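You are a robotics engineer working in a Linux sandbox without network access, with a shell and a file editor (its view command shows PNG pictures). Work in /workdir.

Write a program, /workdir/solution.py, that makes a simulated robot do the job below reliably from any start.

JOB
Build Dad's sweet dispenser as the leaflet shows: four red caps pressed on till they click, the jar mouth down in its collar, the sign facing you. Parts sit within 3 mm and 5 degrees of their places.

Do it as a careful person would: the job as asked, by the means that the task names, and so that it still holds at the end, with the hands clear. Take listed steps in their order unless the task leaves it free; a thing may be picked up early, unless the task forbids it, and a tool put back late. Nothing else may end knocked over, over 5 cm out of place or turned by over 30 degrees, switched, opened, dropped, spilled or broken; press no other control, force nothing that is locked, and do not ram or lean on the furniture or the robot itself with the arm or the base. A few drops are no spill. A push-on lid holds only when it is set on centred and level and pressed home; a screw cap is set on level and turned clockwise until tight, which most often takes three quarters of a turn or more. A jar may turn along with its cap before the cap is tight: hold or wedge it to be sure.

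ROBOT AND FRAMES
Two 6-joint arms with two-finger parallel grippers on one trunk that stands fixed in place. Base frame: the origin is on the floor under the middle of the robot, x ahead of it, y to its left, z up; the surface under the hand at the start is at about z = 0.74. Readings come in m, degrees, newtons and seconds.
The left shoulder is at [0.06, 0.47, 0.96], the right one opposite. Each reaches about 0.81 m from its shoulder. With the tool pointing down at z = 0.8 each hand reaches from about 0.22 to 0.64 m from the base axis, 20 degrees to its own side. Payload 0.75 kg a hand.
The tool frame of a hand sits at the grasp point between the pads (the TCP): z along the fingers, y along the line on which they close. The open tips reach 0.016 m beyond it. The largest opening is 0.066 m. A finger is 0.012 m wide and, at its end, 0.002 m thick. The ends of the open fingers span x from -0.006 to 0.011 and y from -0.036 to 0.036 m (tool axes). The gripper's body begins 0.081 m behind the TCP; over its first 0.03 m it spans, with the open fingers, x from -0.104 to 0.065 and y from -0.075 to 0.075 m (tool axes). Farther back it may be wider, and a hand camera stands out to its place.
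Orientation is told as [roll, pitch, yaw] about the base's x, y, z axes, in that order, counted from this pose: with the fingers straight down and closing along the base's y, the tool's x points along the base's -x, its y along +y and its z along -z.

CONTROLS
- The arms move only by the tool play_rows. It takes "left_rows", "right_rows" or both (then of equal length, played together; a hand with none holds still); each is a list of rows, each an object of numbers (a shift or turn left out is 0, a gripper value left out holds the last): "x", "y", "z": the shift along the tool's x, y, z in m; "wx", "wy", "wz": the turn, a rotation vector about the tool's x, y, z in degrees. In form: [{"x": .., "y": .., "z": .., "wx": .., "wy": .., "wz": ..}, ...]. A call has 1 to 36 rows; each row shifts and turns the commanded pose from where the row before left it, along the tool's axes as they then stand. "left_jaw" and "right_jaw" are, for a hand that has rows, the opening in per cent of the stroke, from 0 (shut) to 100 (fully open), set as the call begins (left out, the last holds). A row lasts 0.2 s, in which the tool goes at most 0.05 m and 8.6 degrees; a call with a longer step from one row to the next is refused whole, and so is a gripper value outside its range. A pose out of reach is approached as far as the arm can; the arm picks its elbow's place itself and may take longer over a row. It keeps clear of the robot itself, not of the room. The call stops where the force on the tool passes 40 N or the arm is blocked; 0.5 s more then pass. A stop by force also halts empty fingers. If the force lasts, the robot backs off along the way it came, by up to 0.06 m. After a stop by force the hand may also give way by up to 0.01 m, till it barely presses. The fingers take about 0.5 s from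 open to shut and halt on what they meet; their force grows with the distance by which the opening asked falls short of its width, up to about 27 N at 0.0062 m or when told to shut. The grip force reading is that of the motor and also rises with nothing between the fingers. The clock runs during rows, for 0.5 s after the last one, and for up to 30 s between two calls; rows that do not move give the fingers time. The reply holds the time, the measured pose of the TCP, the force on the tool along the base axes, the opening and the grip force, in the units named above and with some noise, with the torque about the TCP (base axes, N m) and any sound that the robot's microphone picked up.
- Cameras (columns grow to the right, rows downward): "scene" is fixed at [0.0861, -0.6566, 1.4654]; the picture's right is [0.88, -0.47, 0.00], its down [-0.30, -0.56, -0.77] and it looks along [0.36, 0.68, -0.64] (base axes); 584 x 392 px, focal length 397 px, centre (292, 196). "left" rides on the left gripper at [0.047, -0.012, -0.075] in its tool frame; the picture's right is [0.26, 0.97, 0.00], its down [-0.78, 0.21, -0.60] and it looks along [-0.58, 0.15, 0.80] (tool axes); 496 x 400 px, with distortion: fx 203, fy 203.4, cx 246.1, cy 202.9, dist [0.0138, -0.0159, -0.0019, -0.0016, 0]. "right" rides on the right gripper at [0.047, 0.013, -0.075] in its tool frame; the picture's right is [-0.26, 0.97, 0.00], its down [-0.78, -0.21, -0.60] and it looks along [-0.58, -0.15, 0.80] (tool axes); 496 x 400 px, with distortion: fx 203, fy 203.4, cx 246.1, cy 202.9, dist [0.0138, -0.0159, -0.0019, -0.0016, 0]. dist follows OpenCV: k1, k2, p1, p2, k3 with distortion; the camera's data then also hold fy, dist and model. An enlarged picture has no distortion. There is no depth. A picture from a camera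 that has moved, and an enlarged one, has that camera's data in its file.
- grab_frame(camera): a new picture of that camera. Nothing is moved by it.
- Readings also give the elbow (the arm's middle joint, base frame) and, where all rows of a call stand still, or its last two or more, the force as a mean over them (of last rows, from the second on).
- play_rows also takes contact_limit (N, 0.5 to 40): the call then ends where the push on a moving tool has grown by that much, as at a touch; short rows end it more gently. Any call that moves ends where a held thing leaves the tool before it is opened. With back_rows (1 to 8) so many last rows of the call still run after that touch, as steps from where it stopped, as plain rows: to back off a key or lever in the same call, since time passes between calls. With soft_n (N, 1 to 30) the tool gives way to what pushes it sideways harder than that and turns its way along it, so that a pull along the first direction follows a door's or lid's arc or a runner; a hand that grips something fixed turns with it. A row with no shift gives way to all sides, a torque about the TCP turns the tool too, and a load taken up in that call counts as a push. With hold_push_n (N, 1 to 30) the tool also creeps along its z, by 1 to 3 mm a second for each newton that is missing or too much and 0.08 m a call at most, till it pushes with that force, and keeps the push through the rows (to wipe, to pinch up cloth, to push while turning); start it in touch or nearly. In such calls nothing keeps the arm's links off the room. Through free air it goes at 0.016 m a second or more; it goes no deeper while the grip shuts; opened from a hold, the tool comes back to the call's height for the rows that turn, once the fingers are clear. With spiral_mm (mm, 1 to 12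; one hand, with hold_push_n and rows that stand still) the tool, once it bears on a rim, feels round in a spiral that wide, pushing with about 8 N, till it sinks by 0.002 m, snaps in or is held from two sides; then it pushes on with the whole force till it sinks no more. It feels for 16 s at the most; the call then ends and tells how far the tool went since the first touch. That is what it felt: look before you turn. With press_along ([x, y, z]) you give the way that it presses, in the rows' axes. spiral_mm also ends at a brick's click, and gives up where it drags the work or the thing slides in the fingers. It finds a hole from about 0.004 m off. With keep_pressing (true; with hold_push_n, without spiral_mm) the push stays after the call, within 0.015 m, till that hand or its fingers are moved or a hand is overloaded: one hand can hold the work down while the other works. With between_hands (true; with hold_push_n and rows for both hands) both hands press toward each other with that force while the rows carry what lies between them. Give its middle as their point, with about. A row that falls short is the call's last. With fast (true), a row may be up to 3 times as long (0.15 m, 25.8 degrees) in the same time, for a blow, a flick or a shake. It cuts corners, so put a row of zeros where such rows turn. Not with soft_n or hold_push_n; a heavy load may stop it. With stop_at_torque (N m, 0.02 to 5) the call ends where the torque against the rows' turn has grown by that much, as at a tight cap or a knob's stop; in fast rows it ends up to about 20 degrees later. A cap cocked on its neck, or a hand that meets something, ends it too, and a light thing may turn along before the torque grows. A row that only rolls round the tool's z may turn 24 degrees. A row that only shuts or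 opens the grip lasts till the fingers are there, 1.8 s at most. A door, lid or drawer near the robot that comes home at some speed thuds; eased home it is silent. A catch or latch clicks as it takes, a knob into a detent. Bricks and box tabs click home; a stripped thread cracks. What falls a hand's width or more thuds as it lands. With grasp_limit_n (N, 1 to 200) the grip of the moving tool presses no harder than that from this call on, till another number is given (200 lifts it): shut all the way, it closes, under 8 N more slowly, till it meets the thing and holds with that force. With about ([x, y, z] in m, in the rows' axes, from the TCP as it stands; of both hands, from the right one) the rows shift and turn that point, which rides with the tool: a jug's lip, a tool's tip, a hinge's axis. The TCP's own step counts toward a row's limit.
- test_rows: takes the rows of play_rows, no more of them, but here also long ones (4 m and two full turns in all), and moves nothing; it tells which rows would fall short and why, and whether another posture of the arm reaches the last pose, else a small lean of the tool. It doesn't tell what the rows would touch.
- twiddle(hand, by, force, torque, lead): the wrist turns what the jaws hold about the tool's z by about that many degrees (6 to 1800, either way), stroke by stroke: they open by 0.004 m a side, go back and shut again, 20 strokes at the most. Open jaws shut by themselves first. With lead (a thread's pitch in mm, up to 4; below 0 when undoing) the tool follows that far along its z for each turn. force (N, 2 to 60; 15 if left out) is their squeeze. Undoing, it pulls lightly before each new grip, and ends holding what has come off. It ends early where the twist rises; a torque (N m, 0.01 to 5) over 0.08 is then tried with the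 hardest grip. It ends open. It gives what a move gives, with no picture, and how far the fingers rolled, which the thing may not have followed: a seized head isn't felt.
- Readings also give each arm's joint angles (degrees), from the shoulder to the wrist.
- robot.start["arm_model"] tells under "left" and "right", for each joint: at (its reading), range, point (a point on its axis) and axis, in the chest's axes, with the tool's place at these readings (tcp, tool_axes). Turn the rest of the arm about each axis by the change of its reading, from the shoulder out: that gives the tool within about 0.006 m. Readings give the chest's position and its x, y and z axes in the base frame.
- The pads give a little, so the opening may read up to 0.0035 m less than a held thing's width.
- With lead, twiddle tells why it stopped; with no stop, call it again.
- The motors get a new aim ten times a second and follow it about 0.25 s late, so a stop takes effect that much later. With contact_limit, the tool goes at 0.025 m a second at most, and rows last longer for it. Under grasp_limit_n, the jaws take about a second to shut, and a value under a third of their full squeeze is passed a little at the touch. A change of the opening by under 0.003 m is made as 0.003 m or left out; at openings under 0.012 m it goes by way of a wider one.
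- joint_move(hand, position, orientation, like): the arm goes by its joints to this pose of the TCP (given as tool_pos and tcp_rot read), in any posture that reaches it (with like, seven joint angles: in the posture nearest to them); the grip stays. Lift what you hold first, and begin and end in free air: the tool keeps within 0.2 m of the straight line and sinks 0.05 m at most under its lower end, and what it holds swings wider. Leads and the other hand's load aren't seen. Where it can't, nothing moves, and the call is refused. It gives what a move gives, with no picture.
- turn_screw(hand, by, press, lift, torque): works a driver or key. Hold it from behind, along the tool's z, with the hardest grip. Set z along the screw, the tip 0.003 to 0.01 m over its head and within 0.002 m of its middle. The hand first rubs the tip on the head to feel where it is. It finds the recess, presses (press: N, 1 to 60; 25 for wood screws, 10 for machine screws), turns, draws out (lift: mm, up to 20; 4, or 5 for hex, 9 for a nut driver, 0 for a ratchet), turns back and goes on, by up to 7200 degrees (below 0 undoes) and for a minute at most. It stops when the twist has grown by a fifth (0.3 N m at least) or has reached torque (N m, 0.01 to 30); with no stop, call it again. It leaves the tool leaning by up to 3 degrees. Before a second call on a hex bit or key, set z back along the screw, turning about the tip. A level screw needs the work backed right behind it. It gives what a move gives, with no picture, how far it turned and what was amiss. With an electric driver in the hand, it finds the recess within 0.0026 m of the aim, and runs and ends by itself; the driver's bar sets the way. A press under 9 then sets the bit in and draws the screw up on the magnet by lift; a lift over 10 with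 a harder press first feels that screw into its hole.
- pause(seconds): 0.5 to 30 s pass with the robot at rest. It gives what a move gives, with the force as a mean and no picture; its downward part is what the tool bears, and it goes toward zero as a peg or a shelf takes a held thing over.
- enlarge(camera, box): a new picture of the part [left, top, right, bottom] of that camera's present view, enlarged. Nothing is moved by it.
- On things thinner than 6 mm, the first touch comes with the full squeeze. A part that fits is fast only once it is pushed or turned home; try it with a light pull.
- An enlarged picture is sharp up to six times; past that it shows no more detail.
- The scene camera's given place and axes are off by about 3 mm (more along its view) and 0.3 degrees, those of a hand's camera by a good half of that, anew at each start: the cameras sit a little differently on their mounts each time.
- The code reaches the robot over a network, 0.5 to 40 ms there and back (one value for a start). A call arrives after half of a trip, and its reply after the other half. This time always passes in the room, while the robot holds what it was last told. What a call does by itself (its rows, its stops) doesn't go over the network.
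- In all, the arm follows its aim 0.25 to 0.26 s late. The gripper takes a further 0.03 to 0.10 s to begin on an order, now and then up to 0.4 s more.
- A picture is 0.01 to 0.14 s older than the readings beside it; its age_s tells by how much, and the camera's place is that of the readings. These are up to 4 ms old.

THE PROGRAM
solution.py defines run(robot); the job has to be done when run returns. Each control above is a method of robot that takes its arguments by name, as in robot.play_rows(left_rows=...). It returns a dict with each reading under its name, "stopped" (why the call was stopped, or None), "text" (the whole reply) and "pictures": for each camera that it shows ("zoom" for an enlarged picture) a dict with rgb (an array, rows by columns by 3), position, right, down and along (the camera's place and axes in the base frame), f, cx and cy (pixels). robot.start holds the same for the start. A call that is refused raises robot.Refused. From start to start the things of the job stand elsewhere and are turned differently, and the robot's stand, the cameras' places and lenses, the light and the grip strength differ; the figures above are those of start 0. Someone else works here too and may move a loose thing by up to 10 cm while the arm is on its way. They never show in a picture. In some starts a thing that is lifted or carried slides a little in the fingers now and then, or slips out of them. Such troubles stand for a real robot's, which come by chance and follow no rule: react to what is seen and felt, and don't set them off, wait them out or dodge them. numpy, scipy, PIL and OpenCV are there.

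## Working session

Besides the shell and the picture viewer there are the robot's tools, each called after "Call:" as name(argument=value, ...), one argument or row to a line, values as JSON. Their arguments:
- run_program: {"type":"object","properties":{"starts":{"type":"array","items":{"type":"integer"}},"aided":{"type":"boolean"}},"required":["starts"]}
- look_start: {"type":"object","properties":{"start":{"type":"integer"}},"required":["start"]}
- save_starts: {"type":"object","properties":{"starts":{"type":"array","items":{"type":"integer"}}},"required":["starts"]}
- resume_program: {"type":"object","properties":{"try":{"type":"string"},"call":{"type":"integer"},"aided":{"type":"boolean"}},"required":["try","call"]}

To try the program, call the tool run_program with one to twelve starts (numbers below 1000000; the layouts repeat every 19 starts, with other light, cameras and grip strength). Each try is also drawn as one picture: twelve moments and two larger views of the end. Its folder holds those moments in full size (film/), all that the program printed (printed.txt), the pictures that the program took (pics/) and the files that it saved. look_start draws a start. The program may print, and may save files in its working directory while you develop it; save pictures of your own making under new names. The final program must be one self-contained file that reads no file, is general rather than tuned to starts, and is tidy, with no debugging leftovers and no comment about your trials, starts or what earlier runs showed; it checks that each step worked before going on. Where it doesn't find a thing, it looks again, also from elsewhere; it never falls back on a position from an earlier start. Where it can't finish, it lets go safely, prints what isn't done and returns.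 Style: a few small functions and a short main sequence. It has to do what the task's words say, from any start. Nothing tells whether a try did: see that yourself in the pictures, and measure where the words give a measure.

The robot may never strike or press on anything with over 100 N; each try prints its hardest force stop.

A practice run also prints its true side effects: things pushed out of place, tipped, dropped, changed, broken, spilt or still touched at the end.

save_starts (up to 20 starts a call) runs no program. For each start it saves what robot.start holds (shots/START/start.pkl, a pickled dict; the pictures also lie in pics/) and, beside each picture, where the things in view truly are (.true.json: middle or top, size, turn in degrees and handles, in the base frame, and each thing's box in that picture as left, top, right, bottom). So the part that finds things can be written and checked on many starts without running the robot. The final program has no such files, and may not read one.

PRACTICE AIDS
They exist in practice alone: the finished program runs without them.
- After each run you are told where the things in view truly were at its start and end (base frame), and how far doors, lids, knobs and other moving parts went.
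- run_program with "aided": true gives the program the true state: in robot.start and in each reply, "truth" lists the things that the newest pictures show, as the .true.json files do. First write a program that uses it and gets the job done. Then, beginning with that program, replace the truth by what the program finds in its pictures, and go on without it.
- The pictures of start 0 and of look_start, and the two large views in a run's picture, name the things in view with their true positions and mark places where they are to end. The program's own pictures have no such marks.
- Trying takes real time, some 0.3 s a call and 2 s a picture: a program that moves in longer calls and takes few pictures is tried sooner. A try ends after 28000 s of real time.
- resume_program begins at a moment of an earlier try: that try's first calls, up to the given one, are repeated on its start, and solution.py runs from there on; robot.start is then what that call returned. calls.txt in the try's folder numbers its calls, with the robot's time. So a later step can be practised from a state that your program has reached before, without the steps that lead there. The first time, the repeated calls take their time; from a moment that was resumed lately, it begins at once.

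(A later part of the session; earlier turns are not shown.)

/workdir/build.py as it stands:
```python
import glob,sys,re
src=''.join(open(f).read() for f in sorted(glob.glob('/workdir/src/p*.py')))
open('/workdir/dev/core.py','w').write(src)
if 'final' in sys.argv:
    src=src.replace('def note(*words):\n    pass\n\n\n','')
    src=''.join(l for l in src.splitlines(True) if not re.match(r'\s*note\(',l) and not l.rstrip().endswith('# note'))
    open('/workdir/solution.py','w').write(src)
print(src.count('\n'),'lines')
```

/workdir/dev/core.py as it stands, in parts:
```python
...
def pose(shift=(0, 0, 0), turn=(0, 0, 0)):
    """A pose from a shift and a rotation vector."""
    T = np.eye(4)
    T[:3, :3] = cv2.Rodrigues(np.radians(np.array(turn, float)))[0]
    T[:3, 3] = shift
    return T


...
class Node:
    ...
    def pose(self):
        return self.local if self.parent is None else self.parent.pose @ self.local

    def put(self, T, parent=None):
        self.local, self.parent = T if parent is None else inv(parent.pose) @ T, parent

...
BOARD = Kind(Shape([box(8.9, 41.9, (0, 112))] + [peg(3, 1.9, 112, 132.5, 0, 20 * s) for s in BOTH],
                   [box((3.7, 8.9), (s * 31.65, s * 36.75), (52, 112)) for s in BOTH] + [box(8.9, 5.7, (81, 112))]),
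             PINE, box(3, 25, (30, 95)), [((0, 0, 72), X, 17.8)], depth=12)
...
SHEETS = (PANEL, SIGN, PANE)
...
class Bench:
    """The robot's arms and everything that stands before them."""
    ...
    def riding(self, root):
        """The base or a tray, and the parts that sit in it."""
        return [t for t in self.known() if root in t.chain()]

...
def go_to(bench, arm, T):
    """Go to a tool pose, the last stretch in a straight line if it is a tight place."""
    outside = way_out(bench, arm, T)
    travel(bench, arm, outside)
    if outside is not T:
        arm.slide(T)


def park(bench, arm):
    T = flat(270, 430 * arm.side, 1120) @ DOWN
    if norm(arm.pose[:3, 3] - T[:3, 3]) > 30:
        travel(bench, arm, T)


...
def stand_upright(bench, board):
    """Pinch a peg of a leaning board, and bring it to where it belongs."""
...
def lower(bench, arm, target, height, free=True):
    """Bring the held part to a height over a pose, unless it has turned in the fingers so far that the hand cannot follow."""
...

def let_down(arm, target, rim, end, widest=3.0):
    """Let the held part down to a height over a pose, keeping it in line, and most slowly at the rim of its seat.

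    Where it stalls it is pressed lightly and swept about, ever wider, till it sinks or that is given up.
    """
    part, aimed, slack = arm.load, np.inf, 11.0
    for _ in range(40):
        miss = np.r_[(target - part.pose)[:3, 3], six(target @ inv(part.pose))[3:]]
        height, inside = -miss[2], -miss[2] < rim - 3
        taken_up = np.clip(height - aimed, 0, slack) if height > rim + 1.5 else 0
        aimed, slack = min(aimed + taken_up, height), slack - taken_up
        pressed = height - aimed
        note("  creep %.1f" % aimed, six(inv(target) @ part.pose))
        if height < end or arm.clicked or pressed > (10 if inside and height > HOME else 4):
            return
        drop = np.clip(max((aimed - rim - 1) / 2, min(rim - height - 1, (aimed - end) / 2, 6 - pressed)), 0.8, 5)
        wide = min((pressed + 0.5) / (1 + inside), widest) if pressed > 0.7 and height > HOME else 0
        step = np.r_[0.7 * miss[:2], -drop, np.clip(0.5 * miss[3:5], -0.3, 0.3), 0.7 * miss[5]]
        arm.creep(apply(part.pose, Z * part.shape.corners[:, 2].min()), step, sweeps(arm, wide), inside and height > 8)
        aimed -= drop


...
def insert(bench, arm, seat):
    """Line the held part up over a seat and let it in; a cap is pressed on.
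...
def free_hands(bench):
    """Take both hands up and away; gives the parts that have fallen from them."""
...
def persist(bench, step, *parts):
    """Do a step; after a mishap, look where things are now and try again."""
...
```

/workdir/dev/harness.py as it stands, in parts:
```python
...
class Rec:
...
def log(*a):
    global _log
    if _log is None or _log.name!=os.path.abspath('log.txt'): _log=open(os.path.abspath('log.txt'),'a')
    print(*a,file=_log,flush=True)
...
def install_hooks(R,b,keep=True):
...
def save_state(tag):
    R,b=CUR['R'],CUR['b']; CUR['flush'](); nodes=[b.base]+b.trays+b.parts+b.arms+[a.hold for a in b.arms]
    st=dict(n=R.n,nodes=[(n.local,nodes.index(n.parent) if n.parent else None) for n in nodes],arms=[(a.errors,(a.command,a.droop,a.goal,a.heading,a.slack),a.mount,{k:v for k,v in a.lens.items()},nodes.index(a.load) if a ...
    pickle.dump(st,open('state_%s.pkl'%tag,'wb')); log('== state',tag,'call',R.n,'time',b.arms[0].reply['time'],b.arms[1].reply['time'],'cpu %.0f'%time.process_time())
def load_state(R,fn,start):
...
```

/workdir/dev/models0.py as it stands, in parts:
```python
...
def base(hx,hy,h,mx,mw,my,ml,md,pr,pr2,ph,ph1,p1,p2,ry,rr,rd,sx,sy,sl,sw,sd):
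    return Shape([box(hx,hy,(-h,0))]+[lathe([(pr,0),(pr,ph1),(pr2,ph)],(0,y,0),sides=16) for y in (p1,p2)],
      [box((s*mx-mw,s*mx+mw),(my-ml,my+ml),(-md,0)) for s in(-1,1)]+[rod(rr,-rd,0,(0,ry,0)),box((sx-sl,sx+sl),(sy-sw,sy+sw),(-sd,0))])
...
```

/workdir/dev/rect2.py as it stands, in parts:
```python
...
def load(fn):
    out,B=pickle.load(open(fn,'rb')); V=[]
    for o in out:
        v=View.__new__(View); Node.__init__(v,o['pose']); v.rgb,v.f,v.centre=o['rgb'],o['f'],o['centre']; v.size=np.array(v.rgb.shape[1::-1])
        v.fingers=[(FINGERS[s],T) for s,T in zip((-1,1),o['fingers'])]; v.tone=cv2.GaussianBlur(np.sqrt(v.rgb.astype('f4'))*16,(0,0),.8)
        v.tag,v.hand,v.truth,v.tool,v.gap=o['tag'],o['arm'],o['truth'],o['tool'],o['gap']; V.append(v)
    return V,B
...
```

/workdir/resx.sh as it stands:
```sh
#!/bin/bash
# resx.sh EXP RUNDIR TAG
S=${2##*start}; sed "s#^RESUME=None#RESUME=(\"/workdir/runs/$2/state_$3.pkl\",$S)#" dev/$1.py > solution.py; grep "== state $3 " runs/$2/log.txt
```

```bash
cd /workdir; ls src; cat src/p6*.py
```

```text
p1_geo.py
p2_kit.py
p3_arm.py
p4_see.py
p5_plan.py
p6_grip.py
p7_job.py
p8_main.py

# ------------------------------------------------------------------------------------ planning grips

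HOVER = 20.0


class Grip:
    """A way to hold a part: the tool's pose in the part's frame, and the part's width between the pads."""

    def __init__(self, tool, width, rank):
        self.tool, self.width, self.rank = tool, width, rank


def all_grips(thing, places=None):
    """The grips at a thing's usual places, or at these, that leave room for the hand; those tried before rank lower."""
    grips, places = [], places or thing.kind.grips
    for rank, (point, axis, width) in enumerate(places):
        for closing, lean in itertools.product((np.array(axis), -np.array(axis)), range(-50, 51, 10)):
            T = pose(point)
            T[:3, :3] = np.c_[np.cross(closing, -Z), closing, -Z]
            tool = T @ pose(turn=Y * lean) @ pose(-PAD)
            aloft, body = raised(tool, 1000), [(thing.shape, pose(Z * 1000))]
            room = min(clearance([(PALM, aloft)], body, 15) / 15, clearance(fingers(aloft, width + 9), body, 4) / 4)
            tried = sum(norm(six(inv(tool) @ other)) < 16 for other in thing.grips_tried)
            if room > 0.3:
                grips.append(Grip(tool, width, (len(places) < 9) * 0.2 * rank + 4 * (1 - room) ** 2 + 2 * tried))
    return grips


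def stand_off(thing, T, tool):
    """How far to draw back along the tool until the tips are well above a thing that stands at T."""
    return (apply(T, thing.shape.corners)[:, 2].max() + 22 - apply(tool, TIP)[2]) / max(-tool[2, 2], 0.6)


def strain(arm, tools, easy=62):
    """What these tool poses cost in lean and in stretch of the arm; infinite out of reach."""
    joints = [arm.solve(T) - arm.errors[:6] for T in tools]
    room, elbow = min(arm.room(T) for T in tools), min(q[2] for q in joints)
    if room < 3 or max(np.abs(q - joints[0]).max() for q in joints) > 60:
        return np.inf
    return (angle(tools[0][:3, 2], -Z) / 30) ** 2 + (max(0, easy - elbow) / 14) ** 2 + (max(0, 12 - room) / 8) ** 2


class Station:
    """Equally good poses at which a part is taken or left, and what that costs an arm with some grip."""

    def __init__(self, bench, thing, poses, lift, slack, easy=62):
        self.thing, self.poses, self.lift, self.slack, self.easy = thing, poses, lift, slack, easy
        self.standing, self.strains, self.crowdings = bench.standing([thing]), {}, {}

    def gap(self, grip):
        return min(FULL_GAP, grip.width + self.slack)

    def tools(self, grip, T):
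        tool = T @ grip.tool
        return [tool, raised(tool, self.lift), backed(tool, stand_off(self.thing, T, tool))]

    def options(self, arm, grip):
        """(strain, key, pose) for each pose, the easiest first."""
        options = []
        for T in self.poses:
            tool = T @ grip.tool
            key = (arm, (tool.round(2) + 0.0).tobytes())
            if key not in self.strains:
                self.strains[key] = strain(arm, self.tools(grip, T), self.easy) if tool[2, 2] < -0.55 else np.inf
            options.append((self.strains[key], key, T))
        return sorted(options, key=lambda option: option[0])

    def crowding(self, arm, grip, T):
        tool, lifted, away = self.tools(grip, T)
        cost = 0.0
        for at in (tool, between(tool, away, 0.4), away, lifted):
            body = arm.body(arm.solve(at), FULL_GAP if at is away else self.gap(grip))
            for shapes, wanted in ((body[:2], min(5, self.slack / 2 - 0.5)), (body[2:], 15)):
                share = clearance(shapes, self.standing, wanted) / wanted
                if share < 0.3:
                    return np.inf
                cost = max(cost, 4 * (1 - share) ** 2)
        return cost

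    def cost(self, arm, grip, limit):
        """The least cost under the limit, and the pose that has it."""
        best = (limit, None)
        for cost, key, T in self.options(arm, grip):
            if cost < best[0]:
                if key not in self.crowdings:
                    self.crowdings[key] = self.crowding(arm, grip, T)
                if cost + self.crowdings[key] < best[0]:
                    best = (cost + self.crowdings[key], T)
        return best


class Move:
    """One pick and put: which arm, which grip, and the part's pose at the end, which may be that of a seat."""

    def __init__(self, cost, arm=None, grip=None, target=None):
        self.cost, self.arm, self.grip, self.target = cost, arm, grip, target
        self.part, self.seat = None, None


def best_move(arms, source, station, grips, limit=np.inf):
    """The cheapest move from one station (none for a part in hand) to another that costs less than the limit."""
    options, best = [], Move(limit)
    for arm, grip in itertools.product(arms, grips):
        least = grip.rank + (source.options(arm, grip)[0][0] if source else 0)
        if least < limit:
            options.append((least + station.options(arm, grip)[0][0], arm, grip))
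    for least, arm, grip in sorted(options, key=lambda option: option[0]):
        if least >= best.cost:
            break
        put, target = station.cost(arm, grip, best.cost - grip.rank)
        if target is not None:
            take, start = source.cost(arm, grip, best.cost - grip.rank - put) if source else (0, target)
            if start is not None:
                best = Move(take + put + grip.rank, arm, grip, target)
    return best


def free_spots(bench, part, shunned):
    """Poses at which a part can be put down with room round it, and well away from the shunned things.

    They are well spread, and those between the arms come first.
    """
    shape, standing, places, spots = part.shape, bench.standing([part]), [], []
    foot = shape.corners[shape.corners[:, 2] < shape.corners[:, 2].min() + 12] * [1, 1, 0]
    wide, front = np.vstack([foot + 5 * np.sign(foot), foot / 2]), max(t.corners[:, 0].min() for t in bench.trays)
    for offset, yaw in itertools.product(grid(378, 18), (0, 90, 180, 270)[:4 // len(part.kind.twins) or 1]):
        if -90 < offset[1] < 180:
            T = flat(*apply(bench.base.pose, offset)[:2], 0, yaw_of(bench.base.pose) + yaw)
            floors, under = bench.floor(apply(T, wide)), apply(flat(*offset, yaw), wide) - Z
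            firm = BASE.shape.holds(under).all() if floors[0] == TABLE + BASE_THICK else apply(T, wide)[:, 0].min() > front
            if firm and np.ptp(floors) == 0 and all(norm(T[:2, 3] - t.middle[:2]) > t.shape.radius + 85 for t in shunned):
                places.append(raised(T, floors[0] - shape.corners[:, 2].min()))
    for T in sorted(places, key=lambda T: max(norm(T[:2, 3] - arm.shoulder[:2, 3]) for arm in bench.arms)):
        apart = all(norm(six(inv(spot) @ T)) > 17 + len(spots) for spot in spots)
        if apart and len(spots) < 48 and clearance([(shape, raised(T, 7))], standing, 6.5) > 6:
            spots.append(T)
    return spots


def headroom(arm, turn):
    """How much higher than upright the held part has to stay, turned like this, for it and the fingers to clear the floor."""
    corners = arm.load.shape.corners
    tips = [apply(T, shape.corners)[:, 2].min() - 3.5 for shape, T in fingers(turn @ inv(arm.carried), arm.gap)]
    return corners[:, 2].min() - min(apply(turn, corners)[:, 2].min(), *tips)


def plan_move(bench, part, regrip=False, shunned=()):
    """The next move of a part: to its seat, or else to a spot or a slot from which another grip takes it there.

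    With things to shun it only goes to a spot away from them. None if there is no such move.
    """
    holders, grips, seats = [arm for arm in bench.arms if arm.load is part], all_grips(part), bench.seats(part)
    if part.kind in SHEETS and not holders and norm(part.pose[:3, 3] - seats[0].pose[:3, 3]) < seats[0].glide:
        grips += all_grips(part, [((x, 0, 2 * part.shape.middle[2] - 5), Y, 4) for x in (0, -13, 13)])
    arms, firsts = holders or bench.arms, [Grip(inv(arm.carried), arm.grip.width, 0) for arm in holders] or grips
    source = None if holders else Station(bench, part, [part.pose], 35, 16)
    places = Station(bench, part, [seat.handover for seat in seats], seats[0].depth - seats[0].glide + HOVER, 8, 85)
    best = Move(np.inf) if shunned else best_move(arms, source, places, firsts)
    best.cost += 100 * (regrip and bool(holders))
    if best.cost > 9:
        drop = max([0] + [headroom(arm, np.eye(4)) for arm in holders])
        seats += bench.slots(part)
        slots = [slot.pose for slot in bench.slots(part) if all(norm(t.pose[:3, 3] - slot.pose[:3, 3]) > 9 for t in bench.riding(slot.parent))]
        for spot in slots + ([] if part.kind in SHEETS else free_spots(bench, part, shunned)):
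            station = Station(bench, part, [spot], HOVER + RACK_DEPTH, 16)
            above = Station(bench, part, [raised(spot, drop)], HOVER, 16) if drop else station
            first = best_move(arms, source, above, firsts, best.cost - 4)
            second = best_move(bench.arms, station, places, grips, best.cost - 4 - first.cost) if first.arm else first
            if second.arm:
                best, best.cost = first, first.cost + second.cost + 4
    if best.arm:
        best.part, best.seat = part, next((seat for seat in seats if np.allclose(seat.handover, best.target)), None)
        return best


def plan_aslant(bench, part):
    """The move that puts a held part down anywhere, as nearly upright as the way it lies in the fingers allows."""
    for arm in (arm for arm in bench.arms if arm.load is part):
        grip, spots = Grip(inv(arm.carried), arm.grip.width, 0), free_spots(bench, part, [bench.base])
        for tilt in sorted(span(90, 7.5), key=abs):
            turn = pose(turn=tilt * grip.tool[:3, 1])
            poses = [spot @ raised(turn, headroom(arm, turn)) for spot in spots]
            poses = [T for T in poses if clearance([(part.shape, raised(T, 7))], bench.standing(), 6.5) > 6]
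            move = best_move([arm], None, Station(bench, part, poses, HOVER, 16), [grip]) if poses else Move(np.inf)
            if move.arm:
                move.part = part
                return move


def plan_room(bench, part):
    """The move that takes away a loose neighbour which keeps the hands from a part."""
    others = [t for t in bench.loose() if t.local is not None and t.kind not in SHEETS + (DRUM,) and t is not part]
    near = [t for t in others if norm(t.middle - part.middle) < 140 and not any(arm.load for arm in bench.arms)]
    for other in sorted(near, key=lambda t: norm(t.middle[:2] - part.middle[:2])):
        place, other.local = other.local, None
        helps = plan_move(bench, part)
        other.local = place
        move = helps and plan_move(bench, other, shunned=(part, bench.base))
        if move:
            return move
    raise Stuck("no grip takes the %s to its place" % part.name)


def base_goal(bench):
    """The base's pose at the front of the mat, square to the trays, and the middle of the gap between them."""
    left, right = [apply(tray.pose, (150 * side, -145, 0)) for tray, side in zip(bench.trays, (1, -1))]
    middle, play = (left + right) / 2, max(0, (left[1] - right[1]) / 2 - 113)
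    yaw = np.mean([yaw_of(tray.pose) for tray in bench.trays])
    y = np.clip(15, middle[1] - play, middle[1] + play)
    return flat(max(365, middle[0] + 30), y, TABLE + BASE_THICK, yaw), middle[1]
```

```bash
cd /workdir; cat dev/fulljar.py | head -60; cat dev/drysol.py; cat res.sh; python3 - <<'E'
import json
d=json.load(open('shots/183/pics/000_scene.true.json'))
t=d['things'] if isinstance(d,dict) else d
for x in t[:4]: print(x)
E
```

```text
import sys; sys.path.insert(0,'/workdir/dev')
from harness import *
RESUME=None
def run(robot):
    R=Rec(robot); b=load_state(R,*RESUME) if RESUME else Bench(R); install_hooks(R,b); keep=core.Bench,core.persist,core.watch,core.centre_part,core.inspect
    jar=[p for p in b.parts if p.kind is JAR][0]
    def cmp(tag):
        try:
            T={t['name'][:3]:t for t in R.truth}
            if not all(k in T for k in('oak','upt','col')): return log('CMP',tag,'none')
            B=flat(*np.array(T['oak']['centre'])*1000,T['oak']['yaw']+90); L=lambda k:apply(inv(B),np.array(T[k]['centre'])*1000)
            log('CMP',tag,R.n,'est',apply(inv(b.base.pose),jar.middle)-[0,25,159.3],'true',L('upt')-[0,25,170],'plate',L('col')[:2]-[0,25],'tilt',T['upt']['tilt'])
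        except Exception: log(traceback.format_exc())
    def watch(bench,arm,seat):
        r=keep[2](bench,arm,seat)
        if arm.load is jar: cmp('watch')
        return r
    def centre(*a):
        cmp('before'); keep[3](*a); cmp('after')
    def inspect(bench,arm,part,seat):
        keep[4](bench,arm,part,seat)
        if part is jar: cmp('final')
    def persist(bench,step,*parts):
        if RESUME and (step in(calibrate,survey) or step is bring_base and len(b.riding(b.base))>1): return
        todo=not parts or parts[0] in b.loose(); keep[1](bench,step,*parts)
        if todo and parts and parts[0] is jar:
            for n in range(2): jar.put(jar.pose); jar.grips_tried=[]; keep[1](bench,step,*parts)
        if todo and step is not calibrate: save_state({survey:'survey',bring_base:'base',review:'review'}.get(step) or parts[0].name.replace(' ','_'))
    core.Bench,core.persist,core.watch,core.centre_part,core.inspect=lambda r:b,persist,watch,centre,inspect
    try: core.run(R); log('LOOSE '+str([p.name for p in b.loose()]) if b.loose() else 'DONE')
    except Exception: log(traceback.format_exc()); print(traceback.format_exc()[-120:])
    core.Bench,core.persist,core.watch,core.centre_part,core.inspect=keep; CUR['flush']()
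# runs solution.py's run() on the fake robot with vision stubbed, to catch crashes before using the simulator
import sys,os; sys.path.insert(0,'/workdir/dev'); sys.path.insert(0,'/workdir'); os.makedirs('/tmp/dry',exist_ok=True); os.chdir('/tmp/dry'); open('log.txt','w'); open('moves.txt','w')
from dry import *
import harness
F=Fake(1); F.r['text']=''; F.w=10
ls=harness.load_state
def load_state(R,fn,start):
    real=R.start; R.start={}; b=ls(R,fn,start); R.start=real
    for a in b.arms:
        h=a.name; F.T[h]=a.shoulder@frames(a.command)[-1]; F.q[h]=a.told_joints; F.M[h]=a.told; F.r[h+'_finger_gap']=a.gap/1000; F.a[h].mount=a.mount
    F.play_rows(); return b
harness.load_state=load_state
g0=core.grasp
def grasp(bench,arm,thing,grip,gap): F.w=grip.width; return g0(bench,arm,thing,grip,gap)
core.grasp=grasp; pr=F.play_rows
def play(**k):
    for h in('left','right'):
        if k.get(h+'_jaw')==0: F.r[h+'_finger_gap']=F.w/1000; del k[h+'_jaw']
    return pr(**k)
F.play_rows=play
import solution
pc=core.press_till_click
def ptc(a,p,m): pc(a,p,m); a.sounds=["snap"]*(m>10)
core.press_till_click=ptc
bf=core.best_fit; core.best_fit=lambda v,t,*a,**k:(t.put(flat(553,0,770,-90)) if t.kind is BASE and t.local is None else 0,.9)[1]
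core.agreement=lambda e:.9
core.fit=lambda views,things,loose,others=(),*a,**k:.9
solution.run(F); os.system('tail -12 log.txt')
#!/bin/bash
# res.sh RUNDIR TAG : make solution.py resume from that state; prints the call number
S=${1##*start}; sed "s#^RESUME=None#RESUME=(\"/workdir/runs/$1/state_$2.pkl\",$S)#" dev/full.py > solution.py; grep "== state $2 " runs/$1/log.txt
{'name': 'oak dispenser base', 'centre': [0.514, 0.015, 0.759], 'size': [0.2, 0.17, 0.039], 'yaw': -94.0, 'tilt': 0, 'foot_top_z': [0.74, 0.779], 'box': [265, 185, 357, 255]}
{'name': 'sweet chute', 'centre': [0.495, 0.225, 0.765], 'size': [0.048, 0.084, 0.038], 'yaw': -90.0, 'tilt': 0, 'foot_top_z': [0.746, 0.784], 'box': [256, 166, 289, 187]}
{'name': 'grooved side board', 'centre': [0.495, 0.34, 0.816], 'size': [0.018, 0.084, 0.132], 'yaw': -90.0, 'tilt': 0, 'foot_top_z': [0.75, 0.882], 'box': [243, 119, 273, 161]}
{'name': 'grooved side board', 'centre': [0.495, 0.41, 0.816], 'size': [0.018, 0.084, 0.132], 'yaw': -90.0, 'tilt': 0, 'foot_top_z': [0.75, 0.882], 'box': [237, 110, 265, 151]}
```

```bash
cd /workdir; cat > dev/explean.py <<'E'
import sys; sys.path.insert(0,'/workdir/dev')
from harness import *
RESUME=None
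def run(robot):
    R=Rec(robot); keep={n:getattr(core,n) for n in ('let_down','splay','inspect','insert')}
    try:
        b=load_state(R,*RESUME) if RESUME else Bench(R); install_hooks(R,b); st=dict(left=0,blind=0,push=0)
        def truth(tag):
            try:
                bs=[t for t in R.truth if t['name'].startswith('grooved')]
                log('TRUTH',tag,[(t['centre'],t['tilt']) for t in bs],[(t['name'][:6],t['centre'],t['yaw'],t['tilt']) for t in R.truth if 'pane' in t['name'] or 'collar' in t['name']])
            except Exception: pass
        def off(target,tilt,dx,yaw):
            B=b.base.pose[:3,:3]; edge=target[:3,3]+B@(29.5*X)
            return pose(B@(dx*X))@pose(edge,B@(Z*yaw))@pose(-edge)@pose(target[:3,3],B@(Y*tilt))@pose(-target[:3,3])@target
        def let_down(arm,target,rim,end,widest=3.0):
            if rim<50 or not st['left']: return keep['let_down'](arm,target,rim,end,widest)
            if end>50:
                log('INJECT'); st['blind']=1; lower(b,arm,off(target,7,0,0),70,False); keep['let_down'](arm,off(target,7,0,0),63.6,60.8,2.5)
                for T,h in ((off(target,7,6,0),60.5),(off(target,7,6,-4.5),60.5),(off(target,0,6,-4.5),56),(off(target,0,2,-4.5),53)): lower(b,arm,T,h,False)
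            else:
                keep['let_down'](arm,off(target,0,0,-4.5),rim,end,0.0); st['left']-=1
        def splay(bench,arm,*a):
            s=keep['splay'](bench,arm,*a); truth('splay %.1f'%s)
            if st['blind'] and arm.load: log('BLIND'); return 0
            st['blind']=0
            return s
        def push(k,deg):
            board=[t for t in b.riding(b.base) if t.kind is BOARD][k]; L=board.local; board.local=L@pose(turn=-Y*deg)
            try: log('PUSH'); stand_upright(b,board)
            finally: board.local=L
        def inspect(bench,arm,part,seat):
            if st['push'] and part.kind in SHEETS:
                st['push']=0; P=arm.pose; push(1,2.3); park(b,arm.other); go_to(b,arm,P)
            keep['inspect'](bench,arm,part,seat)
        if not RESUME:
            for step in (calibrate,survey,bring_base): persist(b,step)
            for p in b.parts[:4]: persist(b,install,p)
            save_state('drum')
        core.let_down,core.splay,core.inspect=let_down,splay,inspect
        pane,panel,plate=b.parts[4:7]
        st['left']=1; persist(b,install,pane); save_state('acrylic_pane'); truth('pane')
        st['push']=1; persist(b,install,panel); save_state('back_panel'); truth('panel')
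        log('REGRIP'); panel.put(panel.pose); persist(b,install,panel); save_state('regrip'); truth('regrip')
        push(0,2.3); persist(b,install,plate); save_state('top_plate'); free_hands(b); truth('plate'); log('DONE')
    except Exception: log(traceback.format_exc()); print(traceback.format_exc()[-120:])
    for n,f in keep.items(): setattr(core,n,f)
    CUR['flush']()
E
python3 build.py && ./resx.sh explean 059_start166 drum && time python3 dev/drysol.py; grep -v "creep\|lower\|watch\|in hand" /tmp/dry/log.txt | cut -c1-160 | head -70
```

```text
2100 lines
== state drum call 314 time 622.4 527.5 cpu 52
#579   align [9.] [0. 0. 0. 0. 0. 0.]
#579   in hand [9.] [ 0.  0.  0. -0. -0.  0.]
#579  watch 2 9.0 [ 0.  0.  0. -0. -0.  0.] at [-0.  -0.   0.4 -0.3 -0.4 -0. ] rise 1.0
TRUTH splay 0.0 [] []
TRUTH splay 0.0 [] []
#585   align [9.] [0. 0. 0. 0. 0. 0.]
#585   align [9.] [0. 0. 0. 0. 0. 0.]
#585 inspect top plate [9.] [0. 0. 0. 0. 0. 0.]
#585   top 0.0
== state top_plate call 585 time 0.0 0.0 cpu 15
TRUTH plate [] []
DONE
#314 plan acrylic pane right True 1.5 [-17.6   0.   55.8 177.3   0.   31.3]
#317   align [9.] [0. 0. 0. 0. 0. 0.]
#321 grasp acrylic pane [-0.  -0.2 -0.2  0.  -0.   0. ]
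#322  gap 4.0 4 [ 0.  0. -0.]
#324  lifted acrylic pane [9.] 1.0
#329   align [9.] [0. 0. 0. 0. 0. 0.]
#329   align [9.] [0. 0. 0. 0. 0. 0.]
#332   align [9.] [0. 0. 0. 0. 0. 0.]
#332   align [9.] [0. 0. 0. 0. 0. 0.]
#332   lowest 29.0
INJECT
#349   align [9.] [0. 0. 0. 0. 0. 0.]
#349   align [9.] [0. 0. 0. 0. 0. 0.]
#351   align [9.] [0. 0. 0. 0. 0. 0.]
#351   align [9.] [0. 0. 0. 0. 0. 0.]
#351  splay [ 9.  0. -0.] [8.9 2.3 2.3] [ 8.9  4.9 -0. ] [8.9 0.  4.9] [8.8 4.9 4.9]
#354   align [9.] [0. 0. 0. 0. 0. 0.]
#354   align [9.] [0. 0. 0. 0. 0. 0.]
#354  splay [ 9.  0. -0.] [8.9 2.3 2.3] [ 8.9  4.9 -0. ] [8.9 0.  4.9] [8.8 4.9 4.9]
TRUTH splay -0.0 [] []
BLIND
#370   align [9.] [0. 0. 0. 0. 0. 0.]
#370   align [9.] [0. 0. 0. 0. 0. 0.]
#372   align [9.] [0. 0. 0. 0. 0. 0.]
#372   align [9.] [0. 0. 0. 0. 0. 0.]
#372  splay [ 9.  0. -0.] [8.9 2.3 2.3] [ 8.9  4.9 -0. ] [8.9 0.  4.9] [8.8 4.9 4.9]
#375   align [9.] [0. 0. 0. 0. 0. 0.]
#375   align [9.] [0. 0. 0. 0. 0. 0.]
#375  splay [ 9.  0. -0.] [8.9 2.3 2.3] [ 8.9  4.9 -0. ] [8.9 0.  4.9] [8.8 4.9 4.9]
TRUTH splay -0.0 [] []
BLIND
#381   align [9.] [0. 0. 0. 0. 0. 0.]
#381   align [9.] [0. 0. 0. 0. 0. 0.]
#381  splay [ 9.  0. -0.] [8.9 2.3 2.3] [ 8.9  4.9 -0. ] [8.9 0.  4.9] [8.8 4.9 4.9]
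TRUTH splay -0.0 [] []
#383   align [9.] [0. 0. 0. 0. 0. 0.]
#383   align [9.] [0. 0. 0. 0. 0. 0.]
#383 inspect acrylic pane [9.] [0. 0. 0. 0. 0. 0.]
#383   top 0.0
== state acrylic_pane call 383 time 0.0 0.0 cpu 5
TRUTH pane [] []
#383 plan back panel right True 3.6 [-19.1   0.   54.5 173.9   0.   46.6]
#386   look back panel 9.0 [0. 0. 0. 0. 0. 0.]
#390 grasp back panel [-0.  0.  0.  0. -0. -0.]
#391  gap 4.0 4 [ 0.  0. -0.]
#393  lifted back panel [9.] 1.0
#398   align [9.] [0. 0. 0. 0. 0. 0.]
#398   align [9.] [0. 0. 0. 0. 0. 0.]
#401   align [9.] [0. 0. 0. 0. 0. 0.]
#401   align [9.] [0. 0. 0. 0. 0. 0.]
#401   lowest 29.0
#415   align [9.] [0. 0. 0. 0. 0. 0.]
#415   align [9.] [0. 0. 0. 0. 0. 0.]
#417   align [9.] [0. 0. 0. 0. 0. 0.]
#417   align [9.] [0. 0. 0. 0. 0. 0.]
#417  splay [ 9.  0. -0.] [8.9 2.3 2.3] [ 8.9  4.9 -0. ] [8.9 0.  4.9] [8.8 4.9 4.9]
#420   align [9.] [0. 0. 0. 0. 0. 0.]
#420   align [9.] [0. 0. 0. 0. 0. 0.]
#420  splay [ 9.  0. -0.] [8.9 2.3 2.3] [ 8.9  4.9 -0. ] [8.9 0.  4.9] [8.8 4.9 4.9]
TRUTH splay -0.0 [] []
#434   align [9.] [0. 0. 0. 0. 0. 0.]
#434   align [9.] [0. 0. 0. 0. 0. 0.]
#436   align [9.] [0. 0. 0. 0. 0. 0.]
#436   align [9.] [0. 0. 0. 0. 0. 0.]
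#436  splay [ 9.  0. -0.] [8.9 2.3 2.3] [ 8.9  4.9 -0. ] [8.9 0.  4.9] [8.8 4.9 4.9]
#439   align [9.] [0. 0. 0. 0. 0. 0.]
#439   align [9.] [0. 0. 0. 0. 0. 0.]
#439  splay [ 9.  0. -0.] [8.9 2.3 2.3] [ 8.9  4.9 -0. ] [8.9 0.  4.9] [8.8 4.9 4.9]
TRUTH splay -0.0 [] []
PUSH
real	0m15.625s
user	0m14.784s
sys	0m0.377s
```

Call:
resume_program(
  try="059_start166",
  call=314,
  aided=true,
)

```text
start 166: the program ran to its end; ended at 1204 s after 241 calls; force stops 0; side effects: none; picture: runs/069_start166/film.png
truly, at the start (base frame, m): oak dispenser base middle [0.414, -0.008, 0.759], turned -171.0 degrees; sweet chute middle [0.447, 0.175, 0.765], turned -89.0 degrees; grooved side board middle [0.446, 0.29, 0.816], turned -89.0 degrees; grooved side board middle [0.446, 0.36, 0.816], turned -89.0 degrees; dosing drum middle [0.301, 0.206, 0.773], turned -89.0 degrees; dispenser panel middle [0.48, -0.32, 0.78], turned -90.0 degrees; acrylic pane middle [0.48, -0.412, 0.78], turned -90.0 degrees; collared top plate middle [0.3, -0.24, 0.759], turned -90.0 degrees; upturned glass jar middle [0.314, -0.44, 0.793], turned 1.0 degrees; sweet dish middle [0.288, 0.329, 0.755], turned 9.0 degrees; chalkboard sign middle [0.48, -0.228, 0.773], turned -90.0 degrees; dowel cap middle [0.41, -0.212, 0.754], turned -90.0 degrees; dowel cap middle [0.376, -0.392, 0.754], turned -114.0 degrees; dowel cap middle [0.41, -0.272, 0.754], turned -90.0 degrees; dowel cap middle [0.372, -0.329, 0.754], turned 36.0 degrees; fittings tray middle [0.375, -0.32, 0.751], turned -90.0 degrees
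truly, at the end (base frame, m): oak dispenser base middle [0.362, -0.005, 0.759], turned -90.0 degrees; sweet chute middle [0.388, -0.005, 0.789], turned -89.0 degrees; grooved side board middle [0.388, 0.033, 0.824], turned -90.0 degrees; grooved side board middle [0.391, -0.042, 0.805], turned 64.0 degrees; dosing drum middle [0.287, -0.129, 0.763], turned -9.0 degrees; dispenser panel middle [0.485, -0.321, 0.78], turned -90.0 degrees; acrylic pane middle [0.485, -0.413, 0.78], turned -90.0 degrees; collared top plate middle [0.304, -0.242, 0.759], turned -90.0 degrees; upturned glass jar middle [0.319, -0.441, 0.793], turned 1.0 degrees; sweet dish middle [0.288, 0.329, 0.755], turned 9.0 degrees; chalkboard sign middle [0.484, -0.229, 0.773], turned -90.0 degrees; dowel cap middle [0.414, -0.213, 0.754], turned -90.0 degrees; dowel cap middle [0.381, -0.393, 0.754], turned -113.0 degrees; dowel cap middle [0.414, -0.273, 0.754], turned -90.0 degrees; dowel cap middle [0.377, -0.33, 0.754], turned 37.0 degrees; woodwork tray middle [0.378, 0.259, 0.759], turned -89.0 degrees
Mishap: the base is not where it was
Mishap: the base is not where it was
Mishap: the base is not where it was
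Mishap: the base is not where it was
Mishap: the base is not where it was
Mishap: the base is not where it was
Mishap: the base is not where it was
, in stand_upright
    raise Stuck("the base is not where it was", bench.base)
core.Stuck: the base is not where it was
```

```bash
cd /workdir; cp solution_066.py solution.py; grep -v "creep\|in hand" runs/069_start166/log.txt | cut -c1-230 | head -120
```

```text
#314 plan acrylic pane right True 1.5 [-17.6   0.   55.8 177.3   0.   31.3]
#317   align [9.7] [ 1.5  0.3  0.5 -0.  -0.  -0. ]
#321 grasp acrylic pane [-0.8  0.4  0.4  0.1 -0.1  0. ]
#322  gap 2.9 4 [-0.6 -0.6 -0.4]
#324  lifted acrylic pane [9.7] 1.0
#329   align [4.9 5. ] [0. 0. 0. 0. 0. 0.]
#329   align [5.7 6. ] [0. 0. 0. 0. 0. 0.]
#329 STUCK the base is not where it was
#342   find base 0.94 [369.9  -4.9 770.    0.   -0.  -90.7] [0.  9.4 9.4 9.4]
#342 plan acrylic pane right False 6.1 [ -16.9    0.1   54.9 -177.1    0.1  -31.7]
#345   align [9.3] [-0.2  0.4  0.1  0.  -0.  -0.1]
#345  watch 1 9.3 [ 0.5 -0.2 -0.6  0.1 -1.2 -0. ] at [-8.1 -2.7 23.6 -1.   0.6  1.2] rise 24.0
#346   lower 24.0 [ 3.   1.4 27.3  0.3  0.4 -0.7]
#347   align [9.5] [-0.1 -0.  -0.  -0.   0.  -0.1]
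#347  watch 1 9.8 [-0.   0.   0.5  0.   0.5 -0.1] at [ 4.   1.8 27.1  0.5 -0.1 -0.6] rise 27.2
#347   lowest 1.0
#360   align [9.1] [ 0.1 -0.   0.1  0.  -0.   0. ]
#360  watch 1 9.7 [ 0.6 -0.1  0.2  0.1 -0.8 -0. ] at [ 0.3  0.4  7.7 -0.2  1.  -0. ] rise 8.2
TRUTH splay 0.0 [([0.388, 0.033, 0.824], 3), ([0.391, -0.042, 0.805], 69)] [('dispen', [0.48, -0.32, 0.78], -90.0, 0), ('acryli', [0.481, -0.413, 0.788], -90.0, 1), ('collar', [0.3, -0.24, 0.759], -90.0, 0)]
#366   align [8.8] [-0.   0.3 -0.2 -0.   0.  -0.1]
#366  watch 1 8.6 [  0.9   1.2 -13.2  -0.   -1.2   0.1] at [-4.2 -1.4 12.9 -0.5  2.   0.1] rise 14.0
#369   lower 24.0 [-4.   4.9 28.4  1.1  0.5  0.1]
#370   align [9.9] [ 0.3  2.2 -0.1 -0.   0.   0.3]
#370  watch 1 9.7 [-1.5 -0.5  8.6  0.   2.6 -0.2] at [ 0.6  3.2 20.4  1.2 -2.2 -0. ] rise 21.6
#370   lowest 1.0
TRUTH splay 0.0 [([0.388, 0.033, 0.824], 3), ([0.391, -0.042, 0.805], 69)] [('dispen', [0.483, -0.32, 0.78], -90.0, 0), ('acryli', [0.487, -0.413, 0.796], -90.0, 2), ('collar', [0.302, -0.241, 0.759], -90.0, 0)]
#388   align [9.1] [ 0.9  0.7  0.1  0.  -0.  -0.1]
#388  watch 1 9.6 [-0.3 -0.2  1.2 -0.1  6.7 -0.1] at [  3.4   0.7   9.2   0.6 -11.2   0.3] rise 15.0
#391   align [9.] [ 0.   1.   0.  -0.  -0.   0.2]
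#391  watch 1 9.5 [-0.1 -0.1  0.9 -0.1  0.  -0.1] at [  5.    0.6  15.3   0.4 -11.6   0.3] rise 21.2
#392   lower 24.0 [ 1.5  0.2 25.3  0.1 -0.1  0.3]
#393   align [8. 8.] [-0.3 -0.  -0.   0.  -0.  -0. ]
#393  watch 1 9.4 [-0.2 -0.2  1.8 -0.  -0.4 -0. ] at [ 2.1  0.9 23.3  0.2  0.3  0.3] rise 23.5
#393   lowest 1.0
TRUTH splay 0.0 [([0.388, 0.033, 0.824], 3), ([0.391, -0.042, 0.805], 69)] [('dispen', [0.485, -0.32, 0.78], -90.0, 0), ('acryli', [0.486, -0.415, 0.803], -90.0, 1), ('collar', [0.304, -0.242, 0.759], -90.0, 0)]
#404   align [8.5] [ 0.1 -0.   0.1  0.  -0.  -0. ]
#404  watch 1 9.7 [ 0.3 -0.2  0.9  0.1 -0.9 -0. ] at [-0.1  0.8  7.3 -0.   1.2 -0. ] rise 7.9
TRUTH splay 0.0 [([0.388, 0.033, 0.824], 3), ([0.391, -0.042, 0.805], 69)] [('dispen', [0.485, -0.321, 0.78], -90.0, 0), ('acryli', [0.486, -0.413, 0.788], -90.0, 1), ('collar', [0.304, -0.242, 0.759], -90.0, 0)]
#412   align [8.5 8.5] [-0.1 -0.  -0.2 -0.   0.  -0. ]
#412  watch 1 7.9 [ 1.  -0.5 -1.   0.1  0.6 -0. ] at [ 1.3  0.5  1.1 -0.1  0.2 -0.1] rise 1.2
TRUTH splay 0.0 [([0.388, 0.033, 0.824], 3), ([0.391, -0.042, 0.805], 69)] [('dispen', [0.485, -0.321, 0.78], -90.0, 0), ('acryli', [0.485, -0.413, 0.78], -90.0, 1), ('collar', [0.304, -0.242, 0.759], -90.0, 0)]
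TRUTH splay 0.0 [([0.388, 0.033, 0.824], 3), ([0.391, -0.042, 0.805], 69)] [('dispen', [0.485, -0.321, 0.78], -90.0, 0), ('acryli', [0.485, -0.413, 0.78], -90.0, 0), ('collar', [0.304, -0.242, 0.759], -90.0, 0)]
#417   align [9.7] [ 0.3 -0.5  0.9 -0.2 -0.1  0.2]
#417 inspect acrylic pane [9.5] [ 0.1 -0.4 -1.7 -0.1  1.1 -0.7]
#417   top -0.3
#417 plan acrylic pane right True 1.6 [   6.6    0.    55.8   -0.  -160.    -0. ]
#420   align [6.7 6.4] [-0.7  0.1  2.1  0.3 -0.2 -0. ]
#423   align [6.7 6.4] [-0.   1.   0.7  0.3  0.  -0. ]
#423  splay [7.  0.3 1.4] [7.2 2.  3.3] [6.9 5.5 1.4] [7.1 0.6 4.8] [7.1 5.2 4.9]
#426   align [4.1 4.1] [0. 0. 0. 0. 0. 0.]
#426 STUCK the base is not where it was
#439   find base 0.88 [370.   -4.4 770.    0.    0.  -90.6] [0.  8.8 8.8 8.8]
#439 plan acrylic pane right True 1.6 [   6.6    0.    55.8   -0.  -160.    -0. ]
#442   align [6.4 6.7] [-7.5  4.   5.2  0.9  0.2  1.4]
#445   align [6.5 6.4] [-0.9  0.5  0.9  0.2  0.2  0. ]
#445  splay [ 6.8 -0.6 -0.5] [7.2 2.6 2.6] [ 6.9  5.6 -0.4] [7.1 0.6 2.9] [7.  6.1 2.8]
#448   align [4.2 4.2] [0. 0. 0. 0. 0. 0.]
#448 STUCK the base is not where it was
#461   find woodwork tray 0.98 [386.1 259.2 740.3   0.1  -0.  -89.6] [0.  9.8 9.8 9.8]
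#461   find dish 0.94 [297.3 329.4 746.1   0.2  -0.1   0. ] [0.  9.4 9.4 9.4]
#468   find fittings tray 0.96 [ 386.8 -320.3  741.1   -0.2   -0.   -89.9] [0.  9.6 9.6 9.6]
#468   find back panel 0.94 [ 493.  -321.2  750.9   -0.2   -0.   -89.9] [0.  9.4 9.4 9.4]
#468   find sign 0.93 [ 491.2 -229.   750.7   -0.2   -0.   -89.9] [0.  9.3 9.3]
#468   find acrylic pane 0.81 [ 494.2 -414.4  751.2   -0.2   -0.   -90.3] [0.  8.1 6.9 7.3]
#468   find top plate 0.94 [ 312.5 -242.1  746.     0.     0.1   90.2] [0.  9.3 9.4 9.3]
#468   find cap 1 0.86 [ 421.8 -272.8  746.     0.    -0.     0. ] [0.  8.6 8.6 8.6]
#468   find cap 2 0.87 [ 387.8 -393.   746.    -0.    -0.    -0. ] [0.  8.7 8.7 8.7]
#468   find cap 3 0.86 [ 383.8 -329.9  746.    -0.    -0.    -0. ] [0.  8.6 8.6 8.6]
#468   find cap 4 0.85 [ 421.8 -212.7  746.     0.    -0.    -0. ] [0.  8.5 8.5 8.5]
#468   find jar 0.92 [ 325.5 -441.5  746.     0.1   -0.     1. ] [0.  9.2 9.2 8.9]
#474   find base 0.88 [370.5  -4.6 770.    0.1  -0.  -90.6] [0.  8.8 8.8 8.8]
#480   find base 0.88 [370.5  -4.3 770.    0.1  -0.1 -90.5] [0.  8.8 8.8 8.8]
#480 plan acrylic pane right True 1.7 [   6.6    0.    55.8   -0.  -160.    -0. ]
#483   align [6.5 6.7] [-7.5  4.2  5.2  0.9  0.2  1.4]
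#486   align [6.5 6.4] [-1.7 -0.2  1.2  0.   0.3  0.1]
#486  splay [ 6.8 -0.3 -0.6] [7.2 2.2 2.6] [ 6.9  6.1 -0.7] [7.1 0.5 3. ] [7.  6.4 2.8]
#489   align [4.2 4.2] [0. 0. 0. 0. 0. 0.]
#489 STUCK the base is not where it was
#502   find base 0.89 [370.2  -4.1 770.   -0.    0.  -90.6] [0.  8.9 8.9 8.9]
#502 plan acrylic pane right True 1.7 [   6.6    0.    55.8   -0.  -160.    -0. ]
#505   align [6.5 6.5] [-7.4  4.4  4.7  1.   0.4  1.2]
#508   align [6.5 6.5] [-0.7  0.3  1.2  0.1  0.2  0. ]
#508  splay [ 7.  -0.2 -0.4] [7.2 2.3 2.9] [ 7.   5.8 -0.4] [7.2 0.2 3.7] [7.2 5.8 4.1]
#511   align [4.2 4.2] [0. 0. 0. 0. 0. 0.]
#511 STUCK the base is not where it was
#524   find base 0.88 [369.9  -4.6 770.   -0.    0.  -90.6] [0.  8.8 8.8 8.7]
#524 plan acrylic pane right True 1.6 [   6.6    0.    55.8   -0.  -160.    -0. ]
#527   align [6.5 6.7] [-8.1  4.5  4.6  0.9  0.3  1.4]
#530   align [6.5 6.4] [-1.6 -0.3  0.6  0.1  0.3  0.1]
#530  splay [ 6.8 -0.8 -0.7] [7.2 1.9 2.7] [ 6.8  6.1 -0.7] [ 7.1 -0.2  3. ] [7.1 6.2 2.8]
#533   align [4.2 4.3] [0. 0. 0. 0. 0. 0.]
#533 STUCK the base is not where it was
#546   find base 0.89 [370.1  -4.4 770.    0.    0.  -90.6] [0.  8.9 8.9 8.8]
#546 plan acrylic pane right True 1.7 [   6.6    0.    55.8   -0.  -160.    -0. ]
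#549   align [6.5 6.4] [-1.6  0.1  2.5  0.3  0.  -0. ]
#552   align [6.5 6.5] [-0.9  0.   1.   0.1  0.2  0.1]
#552  splay [6.9 0.2 1.8] [7.2 2.  3.3] [6.9 5.3 1.6] [7.1 0.5 4.6] [7.1 5.4 4.6]
#555   align [4.1 3.9] [0. 0. 0. 0. 0. 0.]
#555 STUCK the base is not where it was
Traceback (most recent call last):
  File "solution.py", line 42, in run
    st['left']=1; persist(b,install,pane); save_state('acrylic_pane'); truth('pane')
                  ~~~~~~~^^^^^^^^^^^^^^^^
  File "/workdir/dev/core.py", line 2070, in persist
    raise trouble
  File "/workdir/dev/core.py", line 2065, in persist
    return step(bench, *parts)
  File "/workdir/dev/core.py", line 1944, in install
    move_part(bench, part, moves == 0)
    ~~~~~~~~~^^^^^^^^^^^^^^^^^^^^^^^^^
  File "/workdir/dev/core.py", line 1917, in move_part
    square_up(bench)
    ~~~~~~~~~^^^^^^^
  File "/workdir/dev/core.py", line 1710, in square_up
    stand_upright(bench, max(tops, key=tops.get))
    ~~~~~~~~~~~~~^^^^^^^^^^^^^^^^^^^^^^^^^^^^^^^^
  File "/workdir/dev/core.py", line 1689, in stand_upright
    raise Stuck("the base is not where it was", bench.base)
core.Stuck: the base is not where it was
```

View /workdir/runs/069_start166/film.png

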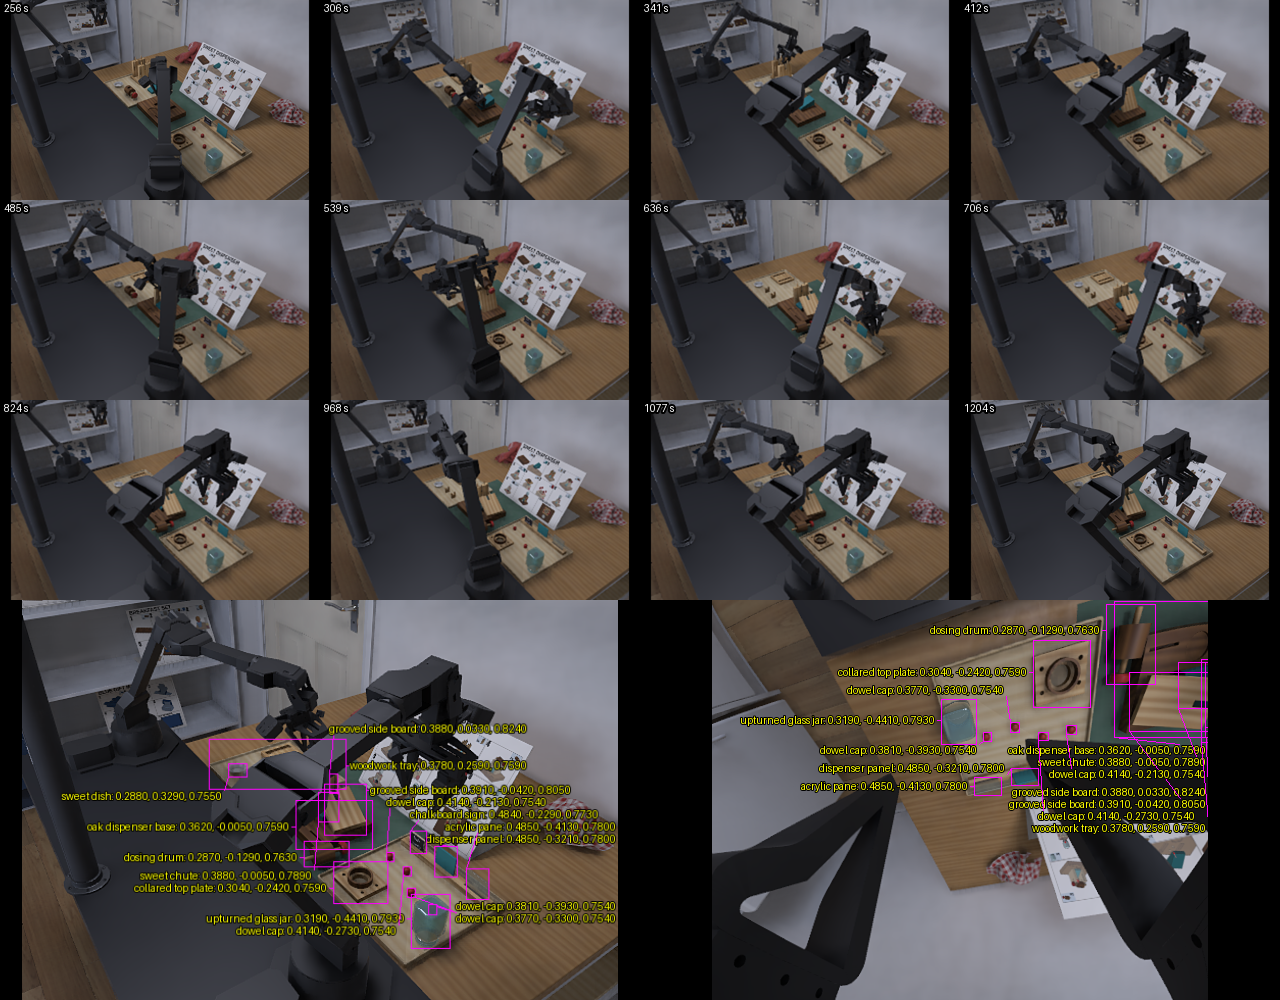

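```bash
cd /workdir; python3 - <<'E'
import pickle,glob
for run in ('069_start166','059_start166'):
  for n in (317,324,328,329):
    try: d=pickle.load(open(f'runs/{run}/v/{n:03d}.pkl','rb'))
    except Exception as e: continue
    print(run,n,[(t['name'][:8],t['centre'],t['tilt']) for t in d['truth'] if t['name'][:3] in('gro','dos')])
E
ls runs/069_start166/film; diff <(head -315 runs/069_start166/calls.txt | cut -c1-100) <(head -315 runs/059_start166/calls.txt| cut -c1-100) | head -10; sed -n 300,318p runs/069_start166/calls.txt | cut -c1-150
```

```text
069_start166 317 [('grooved ', [0.388, 0.033, 0.824], 3), ('grooved ', [0.391, -0.042, 0.805], 69), ('dosing d', [0.287, -0.129, 0.763], 60)]
069_start166 324 [('grooved ', [0.388, 0.033, 0.824], 3), ('grooved ', [0.391, -0.042, 0.805], 69), ('dosing d', [0.287, -0.129, 0.763], 60)]
069_start166 328 [('grooved ', [0.388, 0.033, 0.824], 3), ('grooved ', [0.391, -0.042, 0.805], 69), ('dosing d', [0.287, -0.129, 0.763], 60)]
069_start166 329 [('grooved ', [0.388, 0.033, 0.824], 3), ('grooved ', [0.391, -0.042, 0.805], 69), ('dosing d', [0.287, -0.129, 0.763], 60)]
059_start166 317 [('grooved ', [0.387, 0.029, 0.824], 0), ('grooved ', [0.387, -0.039, 0.824], 0), ('dosing d', [0.387, -0.014, 0.844], 9)]
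059_start166 324 [('grooved ', [0.387, 0.029, 0.824], 0), ('grooved ', [0.387, -0.039, 0.824], 0), ('dosing d', [0.387, -0.014, 0.844], 9)]
059_start166 328 [('grooved ', [0.387, 0.029, 0.824], 0), ('grooved ', [0.387, -0.039, 0.824], 0), ('dosing d', [0.387, -0.014, 0.844], 9)]
059_start166 329 [('grooved ', [0.387, 0.029, 0.824], 0), ('grooved ', [0.387, -0.039, 0.824], 0), ('dosing d', [0.387, -0.014, 0.844], 9)]
00_256s.png
01_306s.png
02_341s.png
03_412s.png
04_485s.png
05_539s.png
06_636s.png
07_706s.png
08_824s.png
09_968s.png
10_1077s.png
11_1204s.png
161,314c161,314
< 161 319.4 s play_rows
< 162 321.7 s play_rows
< 163 322.8 s play_rows
< 164 322.9 s enlarge
< 165 322.9 s enlarge
< 166 328.1 s play_rows
< 167 335.6 s play_rows
< 168 335.7 s enlarge
< 169 337.3 s play_rows
300 599.3 s play_rows
301 602.6 s play_rows
302 607.2 s play_rows
303 611.7 s play_rows
304 613.0 s play_rows
305 614.4 s play_rows
306 615.7 s play_rows
307 615.7 s enlarge
308 615.8 s enlarge
309 617.3 s play_rows
310 619.1 s play_rows
311 621.4 s play_rows
312 622.6 s play_rows
313 622.6 s enlarge
314 622.6 s enlarge
315 627.9 s play_rows
316 632.7 s play_rows
317 632.7 s enlarge
318 634.3 s play_rows
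```

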